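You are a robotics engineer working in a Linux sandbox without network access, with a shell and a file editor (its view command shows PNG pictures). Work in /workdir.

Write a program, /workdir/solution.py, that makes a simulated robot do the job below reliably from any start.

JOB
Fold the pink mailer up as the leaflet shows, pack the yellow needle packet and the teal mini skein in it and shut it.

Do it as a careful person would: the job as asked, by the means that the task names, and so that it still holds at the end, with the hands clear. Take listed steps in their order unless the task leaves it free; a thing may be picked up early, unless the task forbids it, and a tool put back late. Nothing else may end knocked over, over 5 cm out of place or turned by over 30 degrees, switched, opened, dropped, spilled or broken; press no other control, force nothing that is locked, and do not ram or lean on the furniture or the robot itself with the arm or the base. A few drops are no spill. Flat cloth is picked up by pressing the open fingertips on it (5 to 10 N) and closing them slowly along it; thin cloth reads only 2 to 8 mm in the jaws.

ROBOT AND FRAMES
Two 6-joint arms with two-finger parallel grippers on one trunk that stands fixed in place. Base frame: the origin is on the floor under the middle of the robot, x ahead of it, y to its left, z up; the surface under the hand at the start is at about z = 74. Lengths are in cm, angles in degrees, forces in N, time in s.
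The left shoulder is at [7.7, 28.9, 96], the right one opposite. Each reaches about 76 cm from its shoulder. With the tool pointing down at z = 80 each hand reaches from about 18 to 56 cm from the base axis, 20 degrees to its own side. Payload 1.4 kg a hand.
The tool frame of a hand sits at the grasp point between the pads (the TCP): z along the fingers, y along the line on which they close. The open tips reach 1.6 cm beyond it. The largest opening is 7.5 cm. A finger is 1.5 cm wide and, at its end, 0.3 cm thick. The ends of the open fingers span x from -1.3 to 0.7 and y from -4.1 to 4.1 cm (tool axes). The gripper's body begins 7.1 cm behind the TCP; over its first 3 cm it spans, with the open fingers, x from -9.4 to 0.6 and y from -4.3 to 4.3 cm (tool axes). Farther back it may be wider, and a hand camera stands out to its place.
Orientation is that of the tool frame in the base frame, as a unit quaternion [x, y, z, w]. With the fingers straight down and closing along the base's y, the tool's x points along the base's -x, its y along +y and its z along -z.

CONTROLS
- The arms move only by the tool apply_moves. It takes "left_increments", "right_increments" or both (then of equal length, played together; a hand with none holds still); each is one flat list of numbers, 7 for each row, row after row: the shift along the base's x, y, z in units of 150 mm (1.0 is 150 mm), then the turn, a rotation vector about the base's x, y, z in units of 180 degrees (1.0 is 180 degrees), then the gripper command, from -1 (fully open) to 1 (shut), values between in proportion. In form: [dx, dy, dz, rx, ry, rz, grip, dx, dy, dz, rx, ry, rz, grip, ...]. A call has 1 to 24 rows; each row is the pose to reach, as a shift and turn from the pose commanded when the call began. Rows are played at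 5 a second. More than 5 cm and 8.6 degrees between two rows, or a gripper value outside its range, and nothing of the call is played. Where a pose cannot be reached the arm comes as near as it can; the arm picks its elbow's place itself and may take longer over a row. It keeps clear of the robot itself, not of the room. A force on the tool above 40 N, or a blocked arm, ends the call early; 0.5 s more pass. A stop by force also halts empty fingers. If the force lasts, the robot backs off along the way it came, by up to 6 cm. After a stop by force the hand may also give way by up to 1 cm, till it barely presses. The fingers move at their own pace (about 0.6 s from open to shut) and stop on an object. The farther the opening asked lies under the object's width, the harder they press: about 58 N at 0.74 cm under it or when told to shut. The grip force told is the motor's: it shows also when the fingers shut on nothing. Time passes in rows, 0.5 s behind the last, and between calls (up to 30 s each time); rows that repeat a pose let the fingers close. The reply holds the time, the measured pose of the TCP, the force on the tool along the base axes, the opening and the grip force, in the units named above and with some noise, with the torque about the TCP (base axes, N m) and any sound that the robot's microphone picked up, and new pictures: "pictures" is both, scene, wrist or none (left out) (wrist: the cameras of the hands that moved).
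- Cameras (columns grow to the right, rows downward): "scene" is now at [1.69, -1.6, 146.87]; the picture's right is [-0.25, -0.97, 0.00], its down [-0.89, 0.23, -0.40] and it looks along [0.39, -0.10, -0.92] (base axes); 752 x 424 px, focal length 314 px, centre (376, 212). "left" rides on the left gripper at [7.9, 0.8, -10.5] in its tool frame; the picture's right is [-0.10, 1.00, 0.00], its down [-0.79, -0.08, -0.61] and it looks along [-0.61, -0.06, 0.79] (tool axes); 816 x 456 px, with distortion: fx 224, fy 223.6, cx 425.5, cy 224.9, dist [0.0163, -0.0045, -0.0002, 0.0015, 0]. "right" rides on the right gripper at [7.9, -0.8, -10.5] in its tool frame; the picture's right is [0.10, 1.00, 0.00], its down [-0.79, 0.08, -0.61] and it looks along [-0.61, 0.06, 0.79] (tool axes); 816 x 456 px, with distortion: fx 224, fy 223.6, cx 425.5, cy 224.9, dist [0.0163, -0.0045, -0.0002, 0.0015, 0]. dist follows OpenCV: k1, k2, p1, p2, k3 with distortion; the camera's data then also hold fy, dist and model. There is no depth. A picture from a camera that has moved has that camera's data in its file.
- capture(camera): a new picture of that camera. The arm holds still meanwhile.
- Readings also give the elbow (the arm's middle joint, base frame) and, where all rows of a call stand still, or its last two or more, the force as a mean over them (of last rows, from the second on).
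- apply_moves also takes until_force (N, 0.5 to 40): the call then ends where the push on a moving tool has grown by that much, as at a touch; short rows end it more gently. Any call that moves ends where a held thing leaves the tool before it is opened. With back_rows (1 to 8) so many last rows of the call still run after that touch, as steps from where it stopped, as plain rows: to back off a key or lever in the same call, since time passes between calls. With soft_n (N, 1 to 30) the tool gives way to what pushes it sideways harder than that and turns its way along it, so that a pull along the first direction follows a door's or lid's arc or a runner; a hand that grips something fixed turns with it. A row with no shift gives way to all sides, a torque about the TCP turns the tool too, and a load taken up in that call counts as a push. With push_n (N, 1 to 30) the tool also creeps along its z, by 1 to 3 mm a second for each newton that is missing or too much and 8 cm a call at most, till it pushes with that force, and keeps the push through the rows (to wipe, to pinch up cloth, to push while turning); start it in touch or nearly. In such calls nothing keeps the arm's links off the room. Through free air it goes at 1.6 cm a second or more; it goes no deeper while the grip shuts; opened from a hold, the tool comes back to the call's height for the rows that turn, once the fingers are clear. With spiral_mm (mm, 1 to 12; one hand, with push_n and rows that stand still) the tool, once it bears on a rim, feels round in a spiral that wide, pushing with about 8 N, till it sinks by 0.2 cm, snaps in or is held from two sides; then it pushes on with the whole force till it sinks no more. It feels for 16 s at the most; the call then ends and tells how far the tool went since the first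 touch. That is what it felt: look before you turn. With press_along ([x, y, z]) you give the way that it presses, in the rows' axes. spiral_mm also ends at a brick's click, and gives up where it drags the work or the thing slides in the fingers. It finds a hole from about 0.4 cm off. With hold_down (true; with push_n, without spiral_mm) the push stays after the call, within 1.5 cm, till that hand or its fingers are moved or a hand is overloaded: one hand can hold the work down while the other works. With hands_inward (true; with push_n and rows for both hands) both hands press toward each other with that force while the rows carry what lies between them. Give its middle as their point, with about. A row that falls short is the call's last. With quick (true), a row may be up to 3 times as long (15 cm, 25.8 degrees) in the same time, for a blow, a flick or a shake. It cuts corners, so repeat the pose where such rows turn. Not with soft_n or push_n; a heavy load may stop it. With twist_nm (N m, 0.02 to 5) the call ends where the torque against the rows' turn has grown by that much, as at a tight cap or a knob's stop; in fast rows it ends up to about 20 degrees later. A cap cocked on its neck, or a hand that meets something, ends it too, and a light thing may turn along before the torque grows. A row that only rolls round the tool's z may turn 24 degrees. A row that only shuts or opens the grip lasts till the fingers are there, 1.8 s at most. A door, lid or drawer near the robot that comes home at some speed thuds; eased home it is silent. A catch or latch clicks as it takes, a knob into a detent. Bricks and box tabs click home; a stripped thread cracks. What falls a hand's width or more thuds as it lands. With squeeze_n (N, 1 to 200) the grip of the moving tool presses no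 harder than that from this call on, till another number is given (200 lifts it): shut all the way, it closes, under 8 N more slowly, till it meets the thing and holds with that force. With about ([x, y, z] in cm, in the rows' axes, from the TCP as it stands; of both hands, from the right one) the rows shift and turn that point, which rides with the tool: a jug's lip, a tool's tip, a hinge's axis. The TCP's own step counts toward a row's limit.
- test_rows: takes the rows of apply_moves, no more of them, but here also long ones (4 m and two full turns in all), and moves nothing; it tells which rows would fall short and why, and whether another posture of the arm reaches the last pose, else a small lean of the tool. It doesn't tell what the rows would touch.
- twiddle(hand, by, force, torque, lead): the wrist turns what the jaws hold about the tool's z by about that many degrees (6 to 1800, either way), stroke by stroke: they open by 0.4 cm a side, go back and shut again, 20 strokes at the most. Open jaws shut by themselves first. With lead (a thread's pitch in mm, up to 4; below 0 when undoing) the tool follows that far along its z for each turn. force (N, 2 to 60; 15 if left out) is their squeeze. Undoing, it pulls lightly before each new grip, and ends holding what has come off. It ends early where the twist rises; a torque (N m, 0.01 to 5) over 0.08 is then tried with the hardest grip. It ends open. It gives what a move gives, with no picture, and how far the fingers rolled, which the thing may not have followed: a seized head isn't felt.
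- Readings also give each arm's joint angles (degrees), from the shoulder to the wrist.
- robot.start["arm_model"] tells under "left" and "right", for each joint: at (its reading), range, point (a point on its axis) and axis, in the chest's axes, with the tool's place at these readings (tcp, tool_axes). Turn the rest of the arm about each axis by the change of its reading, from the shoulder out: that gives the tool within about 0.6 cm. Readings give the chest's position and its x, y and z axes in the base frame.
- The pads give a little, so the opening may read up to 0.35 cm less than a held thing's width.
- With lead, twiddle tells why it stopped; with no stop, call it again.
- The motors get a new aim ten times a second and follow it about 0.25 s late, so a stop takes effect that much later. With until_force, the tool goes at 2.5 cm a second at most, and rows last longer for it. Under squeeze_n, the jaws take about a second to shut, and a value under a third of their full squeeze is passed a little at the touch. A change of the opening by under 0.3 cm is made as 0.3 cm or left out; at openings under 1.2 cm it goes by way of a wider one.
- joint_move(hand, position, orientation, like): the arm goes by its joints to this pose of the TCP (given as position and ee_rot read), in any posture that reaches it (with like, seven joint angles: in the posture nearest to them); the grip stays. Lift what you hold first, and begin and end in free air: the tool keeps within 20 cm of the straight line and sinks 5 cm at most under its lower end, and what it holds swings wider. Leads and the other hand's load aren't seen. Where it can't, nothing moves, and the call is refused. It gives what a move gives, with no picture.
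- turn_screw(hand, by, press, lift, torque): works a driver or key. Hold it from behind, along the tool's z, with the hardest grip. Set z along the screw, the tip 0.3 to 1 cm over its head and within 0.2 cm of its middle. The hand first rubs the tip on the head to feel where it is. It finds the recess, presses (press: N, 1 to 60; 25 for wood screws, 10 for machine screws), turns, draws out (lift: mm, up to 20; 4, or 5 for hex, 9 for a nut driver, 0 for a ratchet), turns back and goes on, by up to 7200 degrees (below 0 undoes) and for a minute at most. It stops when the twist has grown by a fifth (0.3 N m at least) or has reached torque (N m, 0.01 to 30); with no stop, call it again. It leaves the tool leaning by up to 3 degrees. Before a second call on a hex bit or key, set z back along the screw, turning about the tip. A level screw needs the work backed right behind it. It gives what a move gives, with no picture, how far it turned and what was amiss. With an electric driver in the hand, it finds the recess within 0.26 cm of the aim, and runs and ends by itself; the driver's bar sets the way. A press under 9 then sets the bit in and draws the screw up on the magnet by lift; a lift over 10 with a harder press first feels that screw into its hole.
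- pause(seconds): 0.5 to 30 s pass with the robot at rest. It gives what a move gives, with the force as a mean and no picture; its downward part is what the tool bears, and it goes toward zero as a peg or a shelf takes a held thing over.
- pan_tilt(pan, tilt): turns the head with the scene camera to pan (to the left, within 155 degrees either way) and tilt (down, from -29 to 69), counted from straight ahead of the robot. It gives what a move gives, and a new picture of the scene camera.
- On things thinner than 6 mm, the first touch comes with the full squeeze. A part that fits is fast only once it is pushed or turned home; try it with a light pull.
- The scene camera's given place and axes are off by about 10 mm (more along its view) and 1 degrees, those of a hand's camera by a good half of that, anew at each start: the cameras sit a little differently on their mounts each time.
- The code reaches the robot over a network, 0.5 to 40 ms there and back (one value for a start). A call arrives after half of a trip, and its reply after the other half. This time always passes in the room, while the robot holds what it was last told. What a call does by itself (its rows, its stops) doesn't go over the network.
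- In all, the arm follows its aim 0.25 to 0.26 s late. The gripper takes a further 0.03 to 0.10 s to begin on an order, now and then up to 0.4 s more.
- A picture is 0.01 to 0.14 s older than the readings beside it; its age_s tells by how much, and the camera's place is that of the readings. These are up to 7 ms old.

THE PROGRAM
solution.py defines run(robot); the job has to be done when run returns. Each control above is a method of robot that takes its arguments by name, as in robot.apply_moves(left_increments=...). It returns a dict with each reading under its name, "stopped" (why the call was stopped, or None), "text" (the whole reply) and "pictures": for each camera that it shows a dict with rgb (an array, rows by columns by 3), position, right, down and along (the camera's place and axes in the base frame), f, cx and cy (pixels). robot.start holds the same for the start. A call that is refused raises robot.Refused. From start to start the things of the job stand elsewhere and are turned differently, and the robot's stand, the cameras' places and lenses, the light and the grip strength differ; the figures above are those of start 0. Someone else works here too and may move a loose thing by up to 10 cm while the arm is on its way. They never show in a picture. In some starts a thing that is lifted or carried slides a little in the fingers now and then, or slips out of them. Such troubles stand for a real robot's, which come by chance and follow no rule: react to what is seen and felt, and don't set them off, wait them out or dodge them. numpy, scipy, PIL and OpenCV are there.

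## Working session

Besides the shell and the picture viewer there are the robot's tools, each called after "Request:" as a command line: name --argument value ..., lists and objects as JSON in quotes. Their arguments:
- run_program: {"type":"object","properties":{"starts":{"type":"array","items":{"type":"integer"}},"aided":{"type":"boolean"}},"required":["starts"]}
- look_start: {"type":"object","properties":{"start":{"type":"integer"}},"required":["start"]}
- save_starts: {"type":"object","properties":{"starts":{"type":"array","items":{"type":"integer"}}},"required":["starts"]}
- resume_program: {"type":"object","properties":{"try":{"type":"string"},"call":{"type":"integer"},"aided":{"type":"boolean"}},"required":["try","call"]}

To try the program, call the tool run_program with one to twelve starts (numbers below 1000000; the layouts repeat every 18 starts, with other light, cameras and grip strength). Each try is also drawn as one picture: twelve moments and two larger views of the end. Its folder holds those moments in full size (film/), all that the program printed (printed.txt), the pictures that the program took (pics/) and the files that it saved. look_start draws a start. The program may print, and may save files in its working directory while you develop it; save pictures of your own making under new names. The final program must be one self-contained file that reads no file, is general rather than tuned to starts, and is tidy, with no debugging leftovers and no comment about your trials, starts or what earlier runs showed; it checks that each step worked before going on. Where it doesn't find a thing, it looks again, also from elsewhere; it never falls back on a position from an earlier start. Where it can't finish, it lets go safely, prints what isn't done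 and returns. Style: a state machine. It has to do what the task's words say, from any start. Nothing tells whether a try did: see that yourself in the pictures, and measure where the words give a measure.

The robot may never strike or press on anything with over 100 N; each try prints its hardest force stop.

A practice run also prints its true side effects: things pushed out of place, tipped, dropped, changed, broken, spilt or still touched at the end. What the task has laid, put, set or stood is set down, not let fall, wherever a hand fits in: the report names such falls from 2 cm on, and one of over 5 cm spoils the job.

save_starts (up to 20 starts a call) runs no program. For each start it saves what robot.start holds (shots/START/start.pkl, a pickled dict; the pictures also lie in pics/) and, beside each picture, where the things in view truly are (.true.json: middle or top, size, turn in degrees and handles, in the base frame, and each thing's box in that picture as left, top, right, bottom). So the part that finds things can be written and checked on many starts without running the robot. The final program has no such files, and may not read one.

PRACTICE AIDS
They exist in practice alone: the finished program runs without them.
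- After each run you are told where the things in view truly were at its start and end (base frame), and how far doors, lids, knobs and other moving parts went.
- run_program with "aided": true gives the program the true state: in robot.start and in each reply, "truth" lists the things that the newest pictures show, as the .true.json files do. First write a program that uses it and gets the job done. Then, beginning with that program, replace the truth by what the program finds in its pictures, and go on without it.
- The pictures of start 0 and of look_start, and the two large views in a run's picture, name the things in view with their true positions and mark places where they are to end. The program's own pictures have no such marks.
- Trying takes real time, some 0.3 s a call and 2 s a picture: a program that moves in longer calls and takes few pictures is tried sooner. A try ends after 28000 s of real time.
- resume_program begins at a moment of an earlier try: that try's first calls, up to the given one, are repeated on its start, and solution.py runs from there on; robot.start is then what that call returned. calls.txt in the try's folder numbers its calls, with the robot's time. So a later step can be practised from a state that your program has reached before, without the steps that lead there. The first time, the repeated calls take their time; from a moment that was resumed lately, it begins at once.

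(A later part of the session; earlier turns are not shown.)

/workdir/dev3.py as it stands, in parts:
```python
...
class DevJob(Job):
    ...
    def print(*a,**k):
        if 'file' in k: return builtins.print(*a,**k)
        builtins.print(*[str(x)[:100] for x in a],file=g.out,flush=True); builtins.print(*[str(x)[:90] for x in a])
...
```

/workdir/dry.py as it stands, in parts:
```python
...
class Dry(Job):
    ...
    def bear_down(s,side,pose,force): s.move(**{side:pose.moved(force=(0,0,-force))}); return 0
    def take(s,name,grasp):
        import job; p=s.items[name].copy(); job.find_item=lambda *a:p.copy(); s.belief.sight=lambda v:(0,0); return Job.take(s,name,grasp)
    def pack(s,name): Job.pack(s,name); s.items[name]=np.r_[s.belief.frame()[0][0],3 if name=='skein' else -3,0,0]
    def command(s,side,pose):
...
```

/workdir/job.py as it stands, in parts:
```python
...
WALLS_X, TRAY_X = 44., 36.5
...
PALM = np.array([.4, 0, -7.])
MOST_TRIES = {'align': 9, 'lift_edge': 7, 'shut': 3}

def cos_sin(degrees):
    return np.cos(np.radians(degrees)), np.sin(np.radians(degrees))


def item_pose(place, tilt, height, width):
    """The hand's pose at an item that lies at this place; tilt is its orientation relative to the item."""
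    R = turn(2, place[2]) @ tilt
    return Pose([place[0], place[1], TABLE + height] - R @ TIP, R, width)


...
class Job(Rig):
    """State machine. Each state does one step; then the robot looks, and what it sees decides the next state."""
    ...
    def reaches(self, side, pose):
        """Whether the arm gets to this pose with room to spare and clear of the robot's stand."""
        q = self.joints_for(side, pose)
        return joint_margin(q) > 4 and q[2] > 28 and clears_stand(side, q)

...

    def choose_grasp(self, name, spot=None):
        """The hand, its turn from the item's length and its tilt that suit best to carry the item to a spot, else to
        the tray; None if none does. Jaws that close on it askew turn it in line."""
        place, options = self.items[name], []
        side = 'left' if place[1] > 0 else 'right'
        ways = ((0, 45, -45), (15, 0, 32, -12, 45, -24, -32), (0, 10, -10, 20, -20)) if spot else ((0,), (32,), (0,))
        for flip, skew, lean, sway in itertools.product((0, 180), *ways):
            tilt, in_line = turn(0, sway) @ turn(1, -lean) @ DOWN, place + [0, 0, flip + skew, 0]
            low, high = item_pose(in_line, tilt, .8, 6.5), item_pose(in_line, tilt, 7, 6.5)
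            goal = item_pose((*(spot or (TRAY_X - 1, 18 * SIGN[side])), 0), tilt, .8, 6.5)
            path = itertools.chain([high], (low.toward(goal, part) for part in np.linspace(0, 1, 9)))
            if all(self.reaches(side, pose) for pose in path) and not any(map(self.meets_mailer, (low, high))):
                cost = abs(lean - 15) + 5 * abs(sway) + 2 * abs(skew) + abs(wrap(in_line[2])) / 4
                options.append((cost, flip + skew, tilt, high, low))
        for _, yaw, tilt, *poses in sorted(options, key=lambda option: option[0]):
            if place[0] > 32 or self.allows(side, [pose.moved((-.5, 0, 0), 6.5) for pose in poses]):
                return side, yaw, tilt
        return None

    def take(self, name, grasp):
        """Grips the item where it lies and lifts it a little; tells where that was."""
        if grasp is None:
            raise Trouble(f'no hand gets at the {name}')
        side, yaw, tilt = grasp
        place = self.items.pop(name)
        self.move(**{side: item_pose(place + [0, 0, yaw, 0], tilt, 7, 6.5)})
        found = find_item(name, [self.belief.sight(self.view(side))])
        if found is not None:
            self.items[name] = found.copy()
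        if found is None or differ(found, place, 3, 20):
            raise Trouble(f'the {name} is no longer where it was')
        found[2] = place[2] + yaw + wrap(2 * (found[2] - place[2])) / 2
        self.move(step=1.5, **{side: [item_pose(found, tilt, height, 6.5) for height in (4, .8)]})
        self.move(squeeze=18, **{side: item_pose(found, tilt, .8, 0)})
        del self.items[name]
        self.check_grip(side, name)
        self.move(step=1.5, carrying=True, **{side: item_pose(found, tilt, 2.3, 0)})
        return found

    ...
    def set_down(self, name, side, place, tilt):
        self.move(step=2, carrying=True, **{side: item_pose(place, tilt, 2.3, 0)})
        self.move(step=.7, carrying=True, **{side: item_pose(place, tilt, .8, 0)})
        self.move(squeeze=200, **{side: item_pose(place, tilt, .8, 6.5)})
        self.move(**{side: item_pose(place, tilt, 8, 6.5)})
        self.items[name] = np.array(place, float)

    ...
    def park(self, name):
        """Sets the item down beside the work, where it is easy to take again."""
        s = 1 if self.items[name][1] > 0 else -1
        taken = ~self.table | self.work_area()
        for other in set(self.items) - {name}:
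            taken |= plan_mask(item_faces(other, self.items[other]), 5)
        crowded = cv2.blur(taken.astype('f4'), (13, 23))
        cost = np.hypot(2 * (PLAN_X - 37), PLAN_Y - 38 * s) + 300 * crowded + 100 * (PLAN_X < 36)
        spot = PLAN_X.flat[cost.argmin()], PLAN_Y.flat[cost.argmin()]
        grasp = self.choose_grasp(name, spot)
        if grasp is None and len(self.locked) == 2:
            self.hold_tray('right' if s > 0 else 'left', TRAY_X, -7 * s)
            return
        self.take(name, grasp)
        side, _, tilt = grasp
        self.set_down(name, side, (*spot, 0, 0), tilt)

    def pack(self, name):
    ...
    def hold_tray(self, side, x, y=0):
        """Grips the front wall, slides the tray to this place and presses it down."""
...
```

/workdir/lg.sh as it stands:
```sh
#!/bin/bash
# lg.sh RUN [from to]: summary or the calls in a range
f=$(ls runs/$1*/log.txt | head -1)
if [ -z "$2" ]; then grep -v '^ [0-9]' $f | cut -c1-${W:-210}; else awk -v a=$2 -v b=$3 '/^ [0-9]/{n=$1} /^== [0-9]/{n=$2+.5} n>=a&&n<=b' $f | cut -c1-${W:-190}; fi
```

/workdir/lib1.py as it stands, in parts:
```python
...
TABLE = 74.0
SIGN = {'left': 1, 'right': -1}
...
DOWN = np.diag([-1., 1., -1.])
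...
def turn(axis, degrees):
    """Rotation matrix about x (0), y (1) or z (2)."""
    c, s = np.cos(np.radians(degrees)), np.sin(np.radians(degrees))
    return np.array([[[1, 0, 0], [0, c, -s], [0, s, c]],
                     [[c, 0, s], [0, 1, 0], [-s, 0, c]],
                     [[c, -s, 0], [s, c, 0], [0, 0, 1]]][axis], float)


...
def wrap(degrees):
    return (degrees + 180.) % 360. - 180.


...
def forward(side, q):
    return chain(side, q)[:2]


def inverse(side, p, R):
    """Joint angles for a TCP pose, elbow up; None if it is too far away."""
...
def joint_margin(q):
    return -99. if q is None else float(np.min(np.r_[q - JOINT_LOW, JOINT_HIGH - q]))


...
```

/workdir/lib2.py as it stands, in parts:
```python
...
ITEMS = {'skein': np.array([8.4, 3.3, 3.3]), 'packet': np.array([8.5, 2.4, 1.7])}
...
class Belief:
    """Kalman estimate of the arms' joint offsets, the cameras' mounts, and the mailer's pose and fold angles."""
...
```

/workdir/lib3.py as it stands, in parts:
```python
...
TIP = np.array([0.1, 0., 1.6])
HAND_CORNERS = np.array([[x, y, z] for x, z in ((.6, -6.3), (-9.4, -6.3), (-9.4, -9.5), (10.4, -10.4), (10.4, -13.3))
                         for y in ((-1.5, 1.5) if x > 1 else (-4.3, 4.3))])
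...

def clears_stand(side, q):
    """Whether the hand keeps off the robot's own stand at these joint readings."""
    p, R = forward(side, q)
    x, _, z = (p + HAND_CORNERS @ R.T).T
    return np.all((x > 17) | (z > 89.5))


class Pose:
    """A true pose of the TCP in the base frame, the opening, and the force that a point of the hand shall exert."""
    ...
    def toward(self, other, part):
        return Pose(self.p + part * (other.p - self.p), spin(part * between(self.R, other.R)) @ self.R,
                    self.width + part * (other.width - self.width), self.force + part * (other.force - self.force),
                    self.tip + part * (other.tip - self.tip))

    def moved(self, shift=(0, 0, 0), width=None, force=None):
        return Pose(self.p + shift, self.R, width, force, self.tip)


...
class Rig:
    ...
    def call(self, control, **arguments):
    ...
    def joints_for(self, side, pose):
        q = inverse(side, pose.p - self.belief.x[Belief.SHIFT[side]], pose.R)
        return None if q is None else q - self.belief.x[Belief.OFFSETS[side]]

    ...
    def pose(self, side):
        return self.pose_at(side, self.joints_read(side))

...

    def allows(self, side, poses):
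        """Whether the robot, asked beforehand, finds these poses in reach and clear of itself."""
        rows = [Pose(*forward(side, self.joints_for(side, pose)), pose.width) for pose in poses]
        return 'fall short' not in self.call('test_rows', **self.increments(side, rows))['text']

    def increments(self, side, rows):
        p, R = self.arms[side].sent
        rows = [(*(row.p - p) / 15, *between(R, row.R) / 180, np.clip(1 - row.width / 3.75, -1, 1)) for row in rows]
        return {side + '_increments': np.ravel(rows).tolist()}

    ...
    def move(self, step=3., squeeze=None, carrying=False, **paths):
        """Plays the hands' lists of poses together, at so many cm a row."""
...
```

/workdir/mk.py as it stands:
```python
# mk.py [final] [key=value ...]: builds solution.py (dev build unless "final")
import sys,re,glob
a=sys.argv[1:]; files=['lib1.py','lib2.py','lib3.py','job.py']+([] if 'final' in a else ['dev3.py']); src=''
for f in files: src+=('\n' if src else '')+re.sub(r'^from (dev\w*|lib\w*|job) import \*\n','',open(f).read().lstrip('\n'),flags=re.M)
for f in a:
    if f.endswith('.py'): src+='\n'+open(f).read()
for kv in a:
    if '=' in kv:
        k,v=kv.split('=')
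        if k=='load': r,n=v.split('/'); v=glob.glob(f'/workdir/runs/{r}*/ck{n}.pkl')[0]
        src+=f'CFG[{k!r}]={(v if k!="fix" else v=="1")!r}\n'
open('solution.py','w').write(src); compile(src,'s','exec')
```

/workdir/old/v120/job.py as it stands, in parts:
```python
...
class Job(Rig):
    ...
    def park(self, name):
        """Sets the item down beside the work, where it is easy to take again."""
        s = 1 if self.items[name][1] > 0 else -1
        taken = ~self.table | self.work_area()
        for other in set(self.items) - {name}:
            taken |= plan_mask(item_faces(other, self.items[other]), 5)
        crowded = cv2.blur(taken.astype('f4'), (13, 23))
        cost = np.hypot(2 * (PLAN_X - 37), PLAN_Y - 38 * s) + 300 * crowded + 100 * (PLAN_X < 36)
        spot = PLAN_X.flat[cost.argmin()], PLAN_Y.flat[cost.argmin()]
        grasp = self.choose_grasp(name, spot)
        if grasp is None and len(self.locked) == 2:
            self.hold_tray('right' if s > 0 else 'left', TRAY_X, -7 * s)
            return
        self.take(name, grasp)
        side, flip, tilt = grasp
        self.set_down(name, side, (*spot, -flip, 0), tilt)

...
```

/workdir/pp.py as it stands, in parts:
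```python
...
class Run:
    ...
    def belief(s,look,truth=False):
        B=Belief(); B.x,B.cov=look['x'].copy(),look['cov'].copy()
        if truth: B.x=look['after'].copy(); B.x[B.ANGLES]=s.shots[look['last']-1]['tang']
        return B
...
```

```bash
cd /workdir && cat > t18.py <<'E'
from job import *
J=Job.__new__(Job); J.belief=Belief()
for yaw,L in ((90,50),(75,50),(60,45),(60,50),(45,45),(75,55),(30,42)):
    R=turn(1,L)@turn(2,yaw)@DOWN; out=[]
    for y in (-15,-25,-35,-45,-50):
        m=[]
        for x in (15,18,27):
            p=np.array([x,y,TABLE+1.7])-R@TIP; q=inverse('right',p,R); m.append(joint_margin(q))
        out.append(round(min(m)))
    c=(HAND_CORNERS-TIP)@R.T
    print(yaw,L,'margin',out,'corner dx',c[:,0].min().round(1),'low z',(c[:,2].min()+1.7).round(1),'cam',c[-1].round(1))
E
python3 t18.py
```

```text
90 50 margin [4, 8, 10, 8, 5] corner dx 3.3 low z 3.5 cam [ 10.4 -10.3  10.7]
75 50 margin [3, 8, 9, 8, 5] corner dx 3.3 low z 1.7 cam [ 8.8 -9.6 12.7]
60 45 margin [9, 13, 15, 13, 11] corner dx 2.8 low z 1.3 cam [ 6.  -8.2 15.1]
60 50 margin [3, 8, 9, 7, 5] corner dx 3.5 low z 0.3 cam [ 7.3 -8.2 14.5]
45 45 margin [9, 13, 14, 12, 10] corner dx 2.6 low z 0.4 cam [ 4.6 -6.2 16.4]
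75 55 margin [-3, 2, 4, 2, -1] corner dx 4.0 low z 0.8 cam [ 9.8 -9.6 11.9]
30 42 margin [12, 16, 17, 15, 12] corner dx 0.8 low z 0.6 cam [ 2.8 -3.9 17.5]
```

```bash
cd /workdir && python3 - <<'E'
def sub(f,a,b):
    s=open(f).read(); assert s.count(a)==1,(a,s.count(a)); open(f,'w').write(s.replace(a,b))
sub('lib3.py','def clears_stand(side, q):','def clears_stand(side, q, margin=0.):')
sub('lib3.py','(x > 17) | (z > 89.5)','(x > 17 + margin) | (z > 89.5 + 6 * margin)')
sub('job.py','clears_stand(side, q)','clears_stand(side, q, 1.6)')
sub('lib3.py','''    def allows(self, side, poses):
        """Whether the robot, asked beforehand, finds these poses in reach and clear of itself."""
        rows = [Pose(*forward(side, self.joints_for(side, pose)), pose.width) for pose in poses]
        return 'fall short' not in self.call('test_rows', **self.increments(side, rows))['text']

''','')
s=open('job.py').read(); a=s.index('    def choose_grasp'); b=s.index('    def take(')
s=s[:a]+'''    def choose_grasp(self, name, spot=None):
        """The hand, flip and tilt that suit best to carry the item to a spot, else to the tray; None if none does."""
        place, options = self.items[name], []
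        side = 'left' if place[1] > 0 else 'right'
        ways = ((15, 0, 32, -15, 45), (0, 10, -10, 20, -20)) if spot else ((32,), (0,))
        for flip, lean, sway in itertools.product((0, 180), *ways):
            tilt, in_line = turn(0, sway) @ turn(1, -lean) @ DOWN, place + [0, 0, flip, 0]
            low, high = item_pose(in_line, tilt, .8, 6.5), item_pose(in_line, tilt, 7, 6.5)
            goal = item_pose((*(spot or (TRAY_X - 1, 18 * SIGN[side])), 0), tilt, .8, 6.5)
            path = [high] + [low.toward(goal, part) for part in np.linspace(0, 1, 9)]
            if all(self.reaches(side, pose) for pose in path) and not any(map(self.meets_mailer, (low, high))):
                options.append((abs(lean - 15) + 5 * abs(sway) + abs(wrap(in_line[2])) / 4, flip, tilt))
        return (side, *min(options, key=lambda option: option[0])[1:]) if options else None

'''+s[b:]
open('job.py','w').write(s)
sub('job.py','side, yaw, tilt = grasp','side, flip, tilt = grasp')
sub('job.py','place + [0, 0, yaw, 0]','place + [0, 0, flip, 0]')
sub('job.py','place[2] + yaw + wrap','place[2] + flip + wrap')
sub('job.py','''        if grasp is None and len(self.locked) == 2:
            self.hold_tray('right' if s > 0 else 'left', TRAY_X, -7 * s)
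            return
        self.take(name, grasp)
        side, _, tilt = grasp
        self.set_down(name, side, (*spot, 0, 0), tilt)
''','''        if grasp is None and self.items[name][0] < 26:
            self.draw_out(name, 'left' if s > 0 else 'right')
        elif grasp is None and len(self.locked) == 2:
            self.hold_tray('right' if s > 0 else 'left', TRAY_X, -7 * s)
        else:
            self.take(name, grasp)
            self.set_down(name, grasp[0], (*spot, 0, 0), grasp[2])

    def draw_out(self, name, side):
        """Drags an item that lies too near the robot's stand away from it, under the fingertips."""
        R = turn(1, 46) @ turn(2, -85 * SIGN[side]) @ DOWN
        top = Pose([*self.items[name][:2], TABLE + ITEMS[name][2]] - R @ TIP, R, 0)
        way = np.array([27 - self.items[name][0], 0, 0]).clip(0) + [1, 2 * SIGN[side], 0]
        self.move(**{side: [top.moved((5, 0, 7), 0), top.moved((0, 0, 1.5), 0)]})
        self.move(step=.5, **{side: [top, top.moved(force=(0, 0, -5))]})
        self.move(step=.8, **{side: [top.moved(way, force=(2, 0, -5)), top.moved(way), top.moved(way + [2, 0, 6])]})
        del self.items[name]
''')
E
cat > t19.py <<'E'
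from job import *
J=Job.__new__(Job); J.belief=Belief(); J.belief.place(36.5,0,-90,1,1)
for y in (-20,-30,-42,-48):
    out=[]
    for yaw in (0,30,65,90,115,150):
        ok=[]
        for x in np.arange(14,72):
            J.items={'packet':np.array([x,y,yaw,0.])}
            if J.choose_grasp('packet',(37,-38)): ok.append(x)
        out.append(f'{yaw}:{ok[0]}-{ok[-1]}({ok[-1]-ok[0]+1-len(ok)})')
    print(y,*out)
E
python3 t19.py; python3 dry.py 1 3 4 9 10 2>&1 | cut -c1-200; python3 mk.py fix=0 load=110_start55/378 until=bend_wing
```

```text
-20 0:26-71(0) 30:23-71(0) 65:20-71(0) 90:20-67(0) 115:20-68(0) 150:23-71(0)
-30 0:26-71(0) 30:23-71(0) 65:20-71(0) 90:20-67(0) 115:20-71(0) 150:23-71(0)
-42 0:26-71(0) 30:23-71(0) 65:20-67(0) 90:20-67(0) 115:20-71(0) 150:23-71(0)
-48 0:26-71(0) 30:22-71(0) 65:20-65(0) 90:20-67(0) 115:20-71(0) 150:23-71(0)
start 1 {'mailer': [26.3, -0.5, -117.0], 'packet': [25.5, -37.2, 64.0], 'skein': [29.9, 27.1, -49.0]}
Done: the mailer is folded, packed and shut.
   ['park skein', 'park packet', 'align']
start 3 {'mailer': [33.8, 5.9, -65.0], 'packet': [36.6, -28.6, 156.0], 'skein': [24.3, 29.6, 22.0]}
Done: the mailer is folded, packed and shut.
   ['park skein', 'park packet', 'align']
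start 4 {'mailer': [29.6, 8.3, -76.0], 'packet': [27.3, -31.0, -89.0], 'skein': [34.8, 32.9, 11.0]}
Done: the mailer is folded, packed and shut.
   ['park skein', 'park packet', 'align']
start 9 {'mailer': [40.9, 14.4, -106.0], 'packet': [25.2, -20.4, -150.0], 'skein': [53.7, 39.8, -22.0]}
Done: the mailer is folded, packed and shut.
   ['park packet', 'align']
start 10 {'mailer': [44.5, 8.6, -55.0], 'packet': [67.4, -16.7, 169.0], 'skein': [62.2, 34.1, -27.0]}
Done: the mailer is folded, packed and shut.
   ['park skein', 'park packet', 'align']
```

Request:
resume_program --try "110_start55" --call 378 --aided true

```text
start 55: the program ran to its end; ended at 886 s after 39 calls; force stops 0; side effects: none; picture: runs/124_start55/film.png
truly, at the start (base frame, cm): pink mailer middle [26.3, -0.5, 74.1], turned -117.0 degrees; yellow needle packet middle [25.5, -37.2, 74.8], turned 64.0 degrees; pink mailer inside top [26.7, -0.7, 74.3], turned -117.0 degrees; teal mini skein middle [29.9, 27.1, 75.7], turned -49.0 degrees; pink mailer left outer wall middle [32.0, 10.6, 74.1], turned to -0.0 degrees (shut 90.0, open 0.0); pink mailer right lid wing middle [37.6, -18.1, 74.1], turned to 0.0 degrees (shut 90.0, open 0.0); pink mailer left wall top middle [33.6, 13.7, 74.1], turned to 0.0 degrees (shut 90.0, open 0.0); pink mailer right back ear middle [29.0, -14.9, 74.1], turned to 0.0 degrees (shut 90.0, open 0.0); pink mailer left inner wall middle [35.2, 16.8, 74.1], turned to 0.0 degrees (shut 90.0, open 0.0); pink mailer left front ear middle [23.7, 13.9, 74.1], turned to -0.0 degrees (shut 90.0, open 0.0); pink mailer left back ear middle [39.6, 5.8, 74.1], turned to 0.0 degrees (shut 90.0, open 0.0); pink mailer lid middle [42.3,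 -8.7, 74.1], turned to -0.0 degrees (shut 90.0, open 0.0); pink mailer back wall middle [34.4, -4.6, 74.1], turned to -0.0 degrees (shut 90.0, open 0.0); pink mailer front wall middle [18.3, 3.6, 74.1], turned to 0.0 degrees (shut 90.0, open 0.0); pink mailer tuck flap middle [49.9, -12.5, 74.1], turned to -0.0 degrees (shut 90.0, open 0.0); pink mailer right outer wall middle [20.6, -11.6, 74.1], turned to -0.0 degrees (shut 90.0, open 0.0)
truly, at the end (base frame, cm): pink mailer middle [36.3, 0.1, 74.1], turned -89.0 degrees; yellow needle packet middle [36.5, -38.2, 75.2], turned -178.0 degrees; pink mailer inside top [36.7, 0.1, 74.3], turned -89.0 degrees; teal mini skein middle [36.8, 37.7, 75.7], turned -2.0 degrees; pink mailer left wall top middle [36.2, 9.1, 80.4], turned to 90.4 degrees (shut 90.0, open 0.0); pink mailer right wall top middle [36.4, -8.9, 80.4], turned to 90.5 degrees (shut 90.0, open 0.0); pink mailer left lid wing middle [42.8, 10.7, 86.2], turned to 0.1 degrees (shut 90.0, open 0.0); pink mailer right lid wing middle [42.4, -10.3, 86.3], turned to 15.8 degrees (shut 90.0, open 0.0); pink mailer left outer wall middle [36.2, 9.5, 77.3], turned to 89.6 degrees (shut 90.0, open 0.0); pink mailer right outer wall middle [36.4, -9.2, 77.3], turned to 89.6 degrees (shut 90.0, open 0.0); pink mailer left inner wall middle [36.2, 8.8, 77.3], turned to 88.9 degrees (shut 90.0, open 0.0); pink mailer right inner wall middle [36.4, -8.5, 77.3], turned to 88.9 degrees (shut 90.0, open 0.0); pink mailer tuck flap middle [41.4, 0.2, 93.4], turned to 63.3 degrees (shut 90.0, open 0.0); pink mailer lid middle [42.9, 0.2, 86.1], turned to -8.7 degrees (shut 90.0, open 0.0); pink mailer front wall middle [30.4, 0.0, 77.3], turned to 90.2 degrees (shut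 90.0, open 0.0); pink mailer back wall middle [42.1, 0.2, 77.3], turned to 90.7 degrees (shut 90.0, open 0.0)
truly, parts that move: pink mailer left outer wall turns from 90 (shut) to 0 (open) degrees: -0 at the start, -0 to 89.6 on the way, 89.6 at the end; pink mailer right lid wing turns from 90 (shut) to 0 (open) degrees: 0 at the start, 0 to 15.8 on the way, 15.8 at the end; pink mailer left wall top turns from 90 (shut) to 0 (open) degrees: 0 at the start, 0 to 90.4 on the way, 90.4 at the end; pink mailer right back ear turns from 90 (shut) to 0 (open) degrees: 0 at the start, 0 to 0 on the way, 0 at the end; pink mailer left inner wall turns from 90 (shut) to 0 (open) degrees: 0 at the start, 0 to 88.9 on the way, 88.9 at the end; pink mailer left front ear turns from 90 (shut) to 0 (open) degrees: -0 at the start, -0 to -0 on the way, -0 at the end; pink mailer left back ear turns from 90 (shut) to 0 (open) degrees: 0 at the start, 0 to 0 on the way, 0 at the end; pink mailer lid turns from 90 (shut) to 0 (open) degrees: -0 at the start, -8.7 to -0 on the way, -8.7 at the end
park packet was cut short: right hand out of reach, approached as far as the arm can: row 3 (row 3: the arm would mee
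```

```bash
cd /workdir && W=260 ./lg.sh 124 378 440
```

```text
== 378 park packet [ 36.3   0.1 -89. ] front=90 back=91 lid=-9 flap=63 RW=16 t=822
 379 draw_out:5 R[41.7 -19.9 3.5] e[-0.1 -0.4 0.3] f[0 0 -1] w0.0 [36.3 0.1 -89. ] front=90 back=91 lid=-9 flap=63 RFE=90 RBE=90 RO=90 RT=90 RI=89 RW=16 LFE=90 LBE=90 LO=90 LT=90 LI=89 
 380 draw_out:6 R[41.9 -19.6 2. ] e[0.1 -0.1 0.2] f[-1 4 9] w0.0 
 381 draw_out:7 R[44.2 -5.4 6.3] e[0.3 1.6 -1.5] f[1 0 -1] w0.0 
 382 withdraw:4 L[-19.2 -4.8 13.7] e[-0.1 -0. -0.3] f[-1 -2 0] w7.5 
 383 withdraw:4 R[19. -5.7 13.9] e[0. -0.5 -0.1] f[0 1 1] w7.5 
 review err[ 0.3 0.2 -0.4] 
== 387 park packet [ 36.3   0.1 -89. ] front=90 back=91 lid=-9 flap=63 RW=16 t=839
 388 take:6 R[43.5 -17.4 7. ] e[0. 0.1 -0. ] f[0 0 -1] w6.6 
  ! 391 take:13 right hand out of reach, approached as far as the arm can: row 3 (row 3: the arm would meet the robot's body; short by 0.4 cm and 2.0 degrees)
 391 take:13 R[43.6 -18.2 4.4] e[0.1 0.4 3.6] f[-1 0 0] w6.6 right hand out of reach, approached as far as the arm can: row 3 (row 
park packet was cut short: right hand out of reach, approached as far as the arm can: row 3 (row 3: the arm would meet the robo
 392 back_off:5 L[-20.8 -5.1 21.5] e[-0. 0.4 0. ] f[1 -1 -1] w7.5 
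 393 back_off:5 R[42.1 -15. 11.1] e[0.1 0.6 -0.2] f[0 1 0] w7.5 
 394 withdraw:4 L[-19.3 -5.1 13.9] e[-0.2 -0.3 -0.1] f[0 0 0] w7.5 
 395 withdraw:4 R[19. -4.8 13.7] e[0. 0.4 -0.3] f[1 -2 -1] w7.5 
 396 get_in_step:5 
 397 get_in_step:5 
 review err[ 0.3 0.2 -0.4] 
== 401 park packet [ 36.3   0.1 -89. ] front=90 back=91 lid=-9 flap=63 RW=16 t=860
 402 take:6 R[43.9 -17.5 7.1] e[-0. 0. 0.] f[-1 0 -1] w6.6 
 405 take:13 R[43.1 -18.8 1.5] e[-0.4 -0.7 0.6] f[-4 4 28] w6.5 
 406 take:14 R[43.7 -17.5 0.7] e[0.3 0.6 -0.1] f[-1 5 10] w1.6 
 407 take:17 R[43.6 -17.6 2.2] e[0.2 0.5 -0.1] f[0 0 0] w1.6 
 408 set_down:1 R[38.5 -0.1 2.3] e[0.1 -0.1 -0. ] f[0 -1 0] w1.6 
 409 set_down:2 R[38.3 -0.4 0.6] e[-0.1 -0.4 -0.2] f[-1 -3 7] w1.6 
 410 set_down:3 R[40.1 -0.4 1.6] e[1.7 -0.4 0.8] f[-1 -12 26] w6.4 
 411 set_down:4 R[38.5 0.7 8.4] e[0.2 0.7 0.4] f[0 -1 -1] w6.5 
 412 withdraw:4 L[-19.1 -4.7 13.7] e[-0. 0.1 -0.3] f[1 0 -1] w7.5 
 413 withdraw:4 R[19. -5.2 14. ] e[0.1 0. -0. ] f[0 -3 0] w7.5 
 review err[ 0.3 0.2 -0.4] 
== end 417 [ 36.3   0.1 -89. ] base=0 front=90 back=91 lid=-9 flap=63 RFE=90 RBE=90 RO=90 RT=90 RI=89 RW=16 LFE=90 LBE=90 LO=90 LT=90 LI=89 LW=0 t=886 cpu=2
```

```bash
cd /workdir && python3 - <<'E'
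def sub(f,a,b):
    s=open(f).read(); assert s.count(a)==1,(a,s.count(a)); open(f,'w').write(s.replace(a,b))
sub('job.py','(15, 0, 32, -15, 45), (0, 10','(15, 0, 32, -15, 45, -28), (0, 10')
sub('job.py','''    return Pose([place[0], place[1], TABLE + height] - R @ TIP, R, width)''','''    height += max(0, width / 2 * abs(R[2, 1]) - .3)
    return Pose([place[0], place[1], TABLE + height] - R @ TIP, R, width)''')
sub('job.py',"self.move(squeeze=18, **{side: item_pose(found, tilt, .8, 0)})","self.move(step=1, squeeze=18, **{side: item_pose(found, tilt, .8, 0)})")
sub('job.py',"self.move(squeeze=200, **{side: item_pose(place, tilt, .8, 6.5)})","self.move(step=1, squeeze=200, **{side: item_pose(place, tilt, .8, 6.5)})")
sub('job.py',"if grasp is None and self.items[name][0] < 26:","if self.items[name][0] < (21.5 if grasp else 26):")
s=open('job.py').read(); a=s.index('    def draw_out'); b=s.index('    def pack(')
s=s[:a]+'''    def draw_out(self, name, side):
        """Hooks the fingertips over an item that lies too near the robot's stand, and drags it away from there."""
        x, y, yaw, _ = self.items.pop(name)
        behind = np.min(ITEMS[name][:2] / 2 / np.maximum(np.abs(cos_sin(yaw)), .01)) + 1.5
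        R = turn(1, 49) @ turn(2, -88 * SIGN[side]) @ DOWN
        hook = Pose([max(x - behind, 15.5), y, TABLE + ITEMS[name][2] - .5] - R @ TIP, R, 0)
        way = np.array([27 - x, 0, 0])
        self.move(**{side: [hook.moved((6, 0, 8), 0), hook.moved((0, 0, 2.5), 0)]})
        self.move(step=.7, **{side: [hook, hook.moved(way, force=(2, 0, -2)), hook.moved(way + [-1, 0, 3])]})
        self.move(**{side: hook.moved(way + [2, 0, 8])})

'''+s[b:]
open('job.py','w').write(s)
sub('job.py',"{'align': 9, 'lift_edge': 7, 'shut': 3}","{'align': 9, 'park': 9, 'lift_edge': 7, 'shut': 3}")
E
python3 t19.py; python3 dry.py 3 9 2>&1 | cut -c1-200; python3 mk.py fix=0 load=110_start55/378 until=bend_wing
```

```text
-20 0:23-71(0) 30:20-71(0) 65:19-71(0) 90:20-67(0) 115:19-68(0) 150:20-71(0)
-30 0:23-71(0) 30:20-71(0) 65:19-71(0) 90:20-67(0) 115:19-71(0) 150:20-71(0)
-42 0:23-71(0) 30:20-71(0) 65:19-67(0) 90:20-67(0) 115:19-71(0) 150:20-71(0)
-48 0:23-71(0) 30:20-71(0) 65:19-65(0) 90:20-66(0) 115:19-71(0) 150:20-71(0)
start 3 {'mailer': [33.8, 5.9, -65.0], 'packet': [36.6, -28.6, 156.0], 'skein': [24.3, 29.6, 22.0]}
Done: the mailer is folded, packed and shut.
   ['park skein', 'park packet', 'align']
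start 9 {'mailer': [40.9, 14.4, -106.0], 'packet': [25.2, -20.4, -150.0], 'skein': [53.7, 39.8, -22.0]}
Done: the mailer is folded, packed and shut.
   ['park packet', 'align']
```

Request:
resume_program --try "110_start55" --call 378 --aided true

```text
start 55: the program ran to its end; ended at 950 s after 88 calls; force stops 0; side effects: none; picture: runs/125_start55/film.png
truly, at the start (base frame, cm): pink mailer middle [26.3, -0.5, 74.1], turned -117.0 degrees; yellow needle packet middle [25.5, -37.2, 74.8], turned 64.0 degrees; pink mailer inside top [26.7, -0.7, 74.3], turned -117.0 degrees; teal mini skein middle [29.9, 27.1, 75.7], turned -49.0 degrees; pink mailer left outer wall middle [32.0, 10.6, 74.1], turned to -0.0 degrees (shut 90.0, open 0.0); pink mailer right lid wing middle [37.6, -18.1, 74.1], turned to 0.0 degrees (shut 90.0, open 0.0); pink mailer left wall top middle [33.6, 13.7, 74.1], turned to 0.0 degrees (shut 90.0, open 0.0); pink mailer right back ear middle [29.0, -14.9, 74.1], turned to 0.0 degrees (shut 90.0, open 0.0); pink mailer left inner wall middle [35.2, 16.8, 74.1], turned to 0.0 degrees (shut 90.0, open 0.0); pink mailer left front ear middle [23.7, 13.9, 74.1], turned to -0.0 degrees (shut 90.0, open 0.0); pink mailer left back ear middle [39.6, 5.8, 74.1], turned to 0.0 degrees (shut 90.0, open 0.0); pink mailer lid middle [42.3, -8.7, 74.1], turned to -0.0 degrees (shut 90.0, open 0.0); pink mailer back wall middle [34.4, -4.6, 74.1], turned to -0.0 degrees (shut 90.0, open 0.0); pink mailer front wall middle [18.3, 3.6, 74.1], turned to 0.0 degrees (shut 90.0, open 0.0); pink mailer tuck flap middle [49.9, -12.5, 74.1], turned to -0.0 degrees (shut 90.0, open 0.0); pink mailer right outer wall middle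 [20.6, -11.6, 74.1], turned to -0.0 degrees (shut 90.0, open 0.0)
truly, at the end (base frame, cm): pink mailer middle [36.3, 0.1, 74.1], turned -89.0 degrees; yellow needle packet middle [17.7, -42.3, 74.8], turned 65.0 degrees; pink mailer inside top [36.7, 0.1, 74.3], turned -89.0 degrees; teal mini skein middle [36.8, 37.7, 75.7], turned -2.0 degrees; pink mailer left wall top middle [36.2, 9.1, 80.4], turned to 90.4 degrees (shut 90.0, open 0.0); pink mailer right lid wing middle [42.4, -10.3, 86.3], turned to 15.8 degrees (shut 90.0, open 0.0); pink mailer right wall top middle [36.4, -8.9, 80.4], turned to 90.5 degrees (shut 90.0, open 0.0); pink mailer left lid wing middle [42.8, 10.7, 86.2], turned to 0.1 degrees (shut 90.0, open 0.0); pink mailer left outer wall middle [36.2, 9.5, 77.3], turned to 89.6 degrees (shut 90.0, open 0.0); pink mailer right outer wall middle [36.4, -9.2, 77.3], turned to 89.6 degrees (shut 90.0, open 0.0); pink mailer left inner wall middle [36.2, 8.8, 77.3], turned to 88.9 degrees (shut 90.0, open 0.0); pink mailer right inner wall middle [36.4, -8.5, 77.3], turned to 88.9 degrees (shut 90.0, open 0.0); pink mailer tuck flap middle [41.4, 0.2, 93.4], turned to 63.3 degrees (shut 90.0, open 0.0); pink mailer lid middle [42.9, 0.2, 86.1], turned to -8.7 degrees (shut 90.0, open 0.0); pink mailer front wall middle [30.4, 0.0, 77.3], turned to 90.2 degrees (shut 90.0, open 0.0); pink mailer back wall middle [42.1, 0.2, 77.3], turned to 90.7 degrees (shut 90.0, open 0.0)
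truly, parts that move: pink mailer left outer wall turns from 90 (shut) to 0 (open) degrees: -0 at the start, -0 to 89.6 on the way, 89.6 at the end; pink mailer right lid wing turns from 90 (shut) to 0 (open) degrees: 0 at the start, 0 to 15.8 on the way, 15.8 at the end; pink mailer left wall top turns from 90 (shut) to 0 (open) degrees: 0 at the start, 0 to 90.4 on the way, 90.4 at the end; pink mailer right back ear turns from 90 (shut) to 0 (open) degrees: 0 at the start, 0 to 0 on the way, 0 at the end; pink mailer left inner wall turns from 90 (shut) to 0 (open) degrees: 0 at the start, 0 to 88.9 on the way, 88.9 at the end; pink mailer left front ear turns from 90 (shut) to 0 (open) degrees: -0 at the start, -0 to -0 on the way, -0 at the end; pink mailer left back ear turns from 90 (shut) to 0 (open) degrees: 0 at the start, 0 to 0 on the way, 0 at the end; pink mailer lid turns from 90 (shut) to 0 (open) degrees: -0 at the start, -8.7 to -0 on the way, -8.7 at the end
park packet was cut short: right hand out of reach, approached as far as the arm can: row 17 (row 17: the arm would m
park packet was cut short: right hand out of reach, approached as far as the arm can: row 17 (row 17: the arm would m
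park packet was cut short: right hand out of reach, approached as far as the arm can: row 17 (row 17: the arm would m
park packet was cut short: right hand out of reach, approached as far as the arm can: row 17 (row 17: the arm would m
park packet was cut short: right hand out of reach, approached as far as the arm can: row 17 (row 17: the arm would m
park packet was cut short: right hand out of reach, approached as far as the arm can: row 17 (row 17: the arm would m
park packet was cut short: right hand out of reach, approached as far as the arm can: row 17 (row 17: the arm would m
park packet was cut short: right hand out of reach, approached as far as the arm can: row 17 (row 17: the arm would m
Gave up at the step park packet - not done: packing the skein, packing the packet, shutting the lid
```

```bash
cd /workdir && W=200 ./lg.sh 125 378 440 | grep -v withdraw
```

```text
== 378 park packet [ 36.3   0.1 -89. ] front=90 back=91 lid=-9 flap=63 RW=16 t=822
  ! 379 draw_out:7 right hand out of reach, approached as far as the arm can: row 17 (row 17: the arm would meet the robot's body; short by 1.5 cm and 0.0 degrees)
 379 draw_out:7 R[41.7 -20.7 4.8] e[-0.1 0.8 1.1] f[0 0 -1] w0.0 [36.3 0.1 -89. ] front=90 back=91 lid=-9 flap=63 RFE=90 RBE=90 RO=90 RT=90 RI=89 RW=16 LFE=90 LBE=90 LO=90 LT=90 LI=89 right hand out o
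park packet was cut short: right hand out of reach, approached as far as the arm can: row 17 (row 17: the arm would meet the ro
 380 back_off:5 L[-20.9 -5.3 21.4] e[0. 0.5 0. ] f[0 -1 -1] w7.5 
 381 back_off:5 R[42.1 -16.4 10.4] e[0.2 0.5 -0.5] f[1 0 -1] w1.5 
 384 get_in_step:5 
 385 get_in_step:5 
 review err[ 0.3 0.2 -0.4] 
== 389 park packet [ 36.3   0.1 -89. ] front=90 back=91 lid=-9 flap=63 RW=16 t=838
  ! 390 draw_out:7 right hand out of reach, approached as far as the arm can: row 17 (row 17: the arm would meet the robot's body; short by 1.6 cm and 0.0 degrees)
 390 draw_out:7 R[41.9 -20.7 4.9] e[-0.1 0.8 1.2] f[0 0 0] w0.0 right hand out of reach, approached as far as the arm can: row 17 (row
park packet was cut short: right hand out of reach, approached as far as the arm can: row 17 (row 17: the arm would meet the ro
 391 back_off:5 L[-20.8 -5.2 21.4] e[0. 0.4 0.2] f[1 0 -1] w7.5 
 392 back_off:5 R[42.3 -16.1 10.5] e[0.3 0.6 -0.5] f[1 0 0] w1.5 
 395 get_in_step:5 
 396 get_in_step:5 
 review err[ 0.3 0.3 -0.3] 
== 400 park packet [ 36.3   0.1 -89. ] front=90 back=91 lid=-9 flap=63 RW=16 t=854
  ! 401 draw_out:7 right hand out of reach, approached as far as the arm can: row 17 (row 17: the arm would meet the robot's body; short by 1.7 cm and 0.0 degrees)
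 401 draw_out:7 R[42.2 -20.6 5. ] e[-0.1 1. 1.3] f[0 1 1] w0.0 right hand out of reach, approached as far as the arm can: row 17 (row
park packet was cut short: right hand out of reach, approached as far as the arm can: row 17 (row 17: the arm would meet the ro
 402 back_off:5 L[-20.7 -5.3 21.4] e[0.1 0.4 -0. ] f[0 -1 -1] w7.5 
 403 back_off:5 R[42.6 -16.2 10.5] e[0.3 0.5 -0.6] f[0 1 -1] w1.5 
 406 get_in_step:5 
 407 get_in_step:5 
 review err[ 0.3 0.2 -0.4] 
== 411 park packet [ 36.3   0.1 -89. ] front=90 back=91 lid=-9 flap=63 RW=16 t=870
  ! 412 draw_out:7 right hand out of reach, approached as far as the arm can: row 17 (row 17: the arm would meet the robot's body; short by 1.6 cm and 0.0 degrees)
 412 draw_out:7 R[41.9 -20.8 5. ] e[-0. 0.8 1.3] f[0 1 1] w0.0 right hand out of reach, approached as far as the arm can: row 17 (row
park packet was cut short: right hand out of reach, approached as far as the arm can: row 17 (row 17: the arm would meet the ro
 413 back_off:5 L[-20.9 -5.3 21.4] e[-0.1 0.3 0.2] f[0 1 0] w7.5 
 414 back_off:5 R[42.2 -16.3 10.5] e[0.3 0.5 -0.5] f[1 0 0] w1.5 
 417 get_in_step:5 
 418 get_in_step:5 
 review err[ 0.3 0.2 -0.3] 
== 422 park packet [ 36.3   0.1 -89. ] front=90 back=91 lid=-9 flap=63 RW=16 t=886
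  ! 423 draw_out:7 right hand out of reach, approached as far as the arm can: row 17 (row 17: the arm would meet the robot's body; short by 1.8 cm and 0.0 degrees)
 423 draw_out:7 R[41.6 -20.6 5.2] e[-0.1 1. 1.5] f[0 0 1] w0.0 right hand out of reach, approached as far as the arm can: row 17 (row
park packet was cut short: right hand out of reach, approached as far as the arm can: row 17 (row 17: the arm would meet the ro
 424 back_off:5 L[-20.9 -5.2 21.4] e[0. 0.4 0. ] f[1 0 -1] w7.5 
 425 back_off:5 R[42. -16.2 10.7] e[0.3 0.5 -0.6] f[1 0 -1] w1.5 
 428 get_in_step:5 
 429 get_in_step:5 
 review err[ 0.3 0.2 -0.3] 
== 433 park packet [ 36.3   0.1 -89. ] front=90 back=91 lid=-9 flap=63 RW=16 t=902
  ! 434 draw_out:7 right hand out of reach, approached as far as the arm can: row 17 (row 17: the arm would meet the robot's body; short by 1.6 cm and 0.0 degrees)
 434 draw_out:7 R[42.3 -20.8 4.9] e[0. 0.8 1.2] f[1 0 0] w0.0 right hand out of reach, approached as far as the arm can: row 17 (row
park packet was cut short: right hand out of reach, approached as far as the arm can: row 17 (row 17: the arm would meet the ro
 435 back_off:5 L[-20.8 -5.2 21.4] e[-0.1 0.3 0.1] f[0 0 -1] w7.5 
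 436 back_off:5 R[42.6 -16.3 10.5] e[0.2 0.5 -0.5] f[1 0 -1] w1.5 
 439 get_in_step:5 
 440 get_in_step:5 
 review err[ 0.3 0.1 -0.4] 
```

```bash
cd /workdir && python3 - <<'E'
def sub(f,a,b):
    s=open(f).read(); assert s.count(a)==1,(a,s.count(a)); open(f,'w').write(s.replace(a,b))
sub('job.py','max(x - behind, 15.5)','max(x - behind, 17.2)')
sub('job.py','turn(1, 49) @ turn(2, -88 * SIGN[side])','turn(1, 46) @ turn(2, -85 * SIGN[side])')
sub('job.py','''[hook, hook.moved(way, force=(2, 0, -2)), hook.moved(way + [-1, 0, 3])]})
        self.move(**{side: hook.moved(way + [2, 0, 8])})''','''[hook, hook.moved(force=pull), hook.moved(way, force=pull)]})
        self.move(step=1.5, **{side: [hook.moved(way + [-1, 0, 3]), hook.moved(way + [2, 0, 8])]})''')
sub('job.py','way = np.array([27 - x, 0, 0])','way, pull = np.array([27 - x, 0, 0]), (2, 0, -3)')
E
python3 mk.py fix=0 load=110_start55/378 until=bend_wing tries=5
```

```text
(no output)
```

Request:
resume_program --try "110_start55" --call 378 --aided true

```text
start 55: the program ran to its end; ended at 879 s after 34 calls; force stops 0; side effects: none; picture: runs/126_start55/film.png
truly, at the start (base frame, cm): pink mailer middle [26.3, -0.5, 74.1], turned -117.0 degrees; yellow needle packet middle [25.5, -37.2, 74.8], turned 64.0 degrees; pink mailer inside top [26.7, -0.7, 74.3], turned -117.0 degrees; teal mini skein middle [29.9, 27.1, 75.7], turned -49.0 degrees; pink mailer left outer wall middle [32.0, 10.6, 74.1], turned to -0.0 degrees (shut 90.0, open 0.0); pink mailer right lid wing middle [37.6, -18.1, 74.1], turned to 0.0 degrees (shut 90.0, open 0.0); pink mailer left wall top middle [33.6, 13.7, 74.1], turned to 0.0 degrees (shut 90.0, open 0.0); pink mailer right back ear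 middle [29.0, -14.9, 74.1], turned to 0.0 degrees (shut 90.0, open 0.0); pink mailer left inner wall middle [35.2, 16.8, 74.1], turned to 0.0 degrees (shut 90.0, open 0.0); pink mailer left front ear middle [23.7, 13.9, 74.1], turned to -0.0 degrees (shut 90.0, open 0.0); pink mailer left back ear middle [39.6, 5.8, 74.1], turned to 0.0 degrees (shut 90.0, open 0.0); pink mailer lid middle [42.3, -8.7, 74.1], turned to -0.0 degrees (shut 90.0, open 0.0); pink mailer back wall middle [34.4, -4.6, 74.1], turned to -0.0 degrees (shut 90.0, open 0.0); pink mailer front wall middle [18.3, 3.6, 74.1], turned to 0.0 degrees (shut 90.0, open 0.0); pink mailer tuck flap middle [49.9, -12.5, 74.1], turned to -0.0 degrees (shut 90.0, open 0.0); pink mailer right outer wall middle [20.6, -11.6, 74.1], turned to -0.0 degrees (shut 90.0, open 0.0)
truly, at the end (base frame, cm): pink mailer middle [36.3, 0.1, 74.1], turned -89.0 degrees; yellow needle packet middle [36.4, -38.0, 75.2], turned 0.0 degrees; pink mailer inside top [36.7, 0.1, 74.3], turned -89.0 degrees; teal mini skein middle [36.8, 37.7, 75.7], turned -2.0 degrees; pink mailer left wall top middle [36.2, 9.1, 80.4], turned to 90.4 degrees (shut 90.0, open 0.0); pink mailer right lid wing middle [42.4, -10.3, 86.3], turned to 15.8 degrees (shut 90.0, open 0.0); pink mailer right wall top middle [36.4, -8.9, 80.4], turned to 90.5 degrees (shut 90.0, open 0.0); pink mailer left lid wing middle [42.8, 10.7, 86.2], turned to 0.1 degrees (shut 90.0, open 0.0); pink mailer left outer wall middle [36.2, 9.5, 77.3], turned to 89.6 degrees (shut 90.0, open 0.0); pink mailer right outer wall middle [36.4, -9.2, 77.3], turned to 89.6 degrees (shut 90.0, open 0.0); pink mailer left inner wall middle [36.2, 8.8, 77.3], turned to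 88.9 degrees (shut 90.0, open 0.0); pink mailer right inner wall middle [36.4, -8.5, 77.3], turned to 88.9 degrees (shut 90.0, open 0.0); pink mailer tuck flap middle [41.4, 0.2, 93.4], turned to 63.3 degrees (shut 90.0, open 0.0); pink mailer lid middle [42.9, 0.2, 86.1], turned to -8.7 degrees (shut 90.0, open 0.0); pink mailer front wall middle [30.4, 0.0, 77.3], turned to 90.2 degrees (shut 90.0, open 0.0); pink mailer back wall middle [42.1, 0.2, 77.3], turned to 90.7 degrees (shut 90.0, open 0.0)
truly, parts that move: pink mailer left outer wall turns from 90 (shut) to 0 (open) degrees: -0 at the start, -0 to 89.6 on the way, 89.6 at the end; pink mailer right lid wing turns from 90 (shut) to 0 (open) degrees: 0 at the start, 0 to 15.8 on the way, 15.8 at the end; pink mailer left wall top turns from 90 (shut) to 0 (open) degrees: 0 at the start, 0 to 90.4 on the way, 90.4 at the end; pink mailer right back ear turns from 90 (shut) to 0 (open) degrees: 0 at the start, 0 to 0 on the way, 0 at the end; pink mailer left inner wall turns from 90 (shut) to 0 (open) degrees: 0 at the start, 0 to 88.9 on the way, 88.9 at the end; pink mailer left front ear turns from 90 (shut) to 0 (open) degrees: -0 at the start, -0 to -0 on the way, -0 at the end; pink mailer left back ear turns from 90 (shut) to 0 (open) degrees: 0 at the start, 0 to 0 on the way, 0 at the end; pink mailer lid turns from 90 (shut) to 0 (open) degrees: -0 at the start, -8.7 to -0 on the way, -8.7 at the end
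```

```bash
cd /workdir && W=120 ./lg.sh 126 378 440 | grep -v withdraw
```

```text
== 378 park packet [ 36.3   0.1 -89. ] front=90 back=91 lid=-9 flap=63 RW=16 t=822
 379 draw_out:7 R[41.7 -20.3 4. ] e[-0.1 -0.5 0.3] f[-1 0 -1] w0.0 [36.3 0.1 -89. ] front=90 back=91 lid=-9 flap=63 RFE=
 380 draw_out:8 R[41.9 -9.4 0.3] e[-0. 1. -0.9] f[0 -2 1] w0.0 
 381 draw_out:9 R[42.3 -6.9 7.9] e[0.4 1.5 -1.3] f[1 0 -1] w0.0 
 review err[ 0.3 0.2 -0.4] 
== 387 park packet [ 36.3   0.1 -89. ] front=90 back=91 lid=-9 flap=63 RW=16 t=838
 388 draw_out:7 R[43.1 -20.3 4.1] e[-0.2 -0.5 0.4] f[0 0 0] w0.0 
 389 draw_out:8 R[43.4 -13. 2.2] e[0. -0.7 1. ] f[1 -3 6] w0.0 
 390 draw_out:9 R[43.5 -9.6 8.6] e[0.1 0.7 -0.7] f[-1 0 -2] w0.0 
 review err[ 0.3 0.2 -0.4] 
== 396 park packet [ 36.3   0.1 -89. ] front=90 back=91 lid=-9 flap=63 RW=16 t=855
 397 take:6 R[43.8 -10.6 7. ] e[0.3 0.2 -0.1] f[1 -1 0] w6.5 
 400 take:13 R[42.7 -11.3 0.7] e[-0.3 -0.3 -0.1] f[1 0 0] w6.5 
 401 take:14 R[42.9 -10.9 0.6] e[-0.1 0.1 -0.2] f[0 0 1] w1.6 
 402 take:17 R[43.1 -10.6 2.3] e[0.1 0.4 0. ] f[0 0 0] w1.6 
 403 set_down:1 R[38.3 -0. 2.3] e[0. 0. 0.] f[-1 -2 1] w1.6 
 404 set_down:2 R[38.3 -0.3 0.7] e[-0.1 -0.3 -0.1] f[0 0 0] w1.6 
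 405 set_down:3 R[38.3 -0.1 0.6] e[0. -0.1 -0.2] f[0 -1 1] w6.5 
 406 set_down:4 R[38.5 0.5 8.1] e[0.2 0.5 0.1] f[0 -1 0] w6.5 
 review err[ 0.3 0.2 -0.3] 
== end 412 [ 36.3   0.1 -89. ] base=0 front=90 back=91 lid=-9 flap=63 RFE=90 RBE=90 RO=90 RT=90 RI=89 RW=16 LFE=90 LBE=9
```

```bash
cd /workdir
python3 mk.py fix=0
```

```text
(no output)
```

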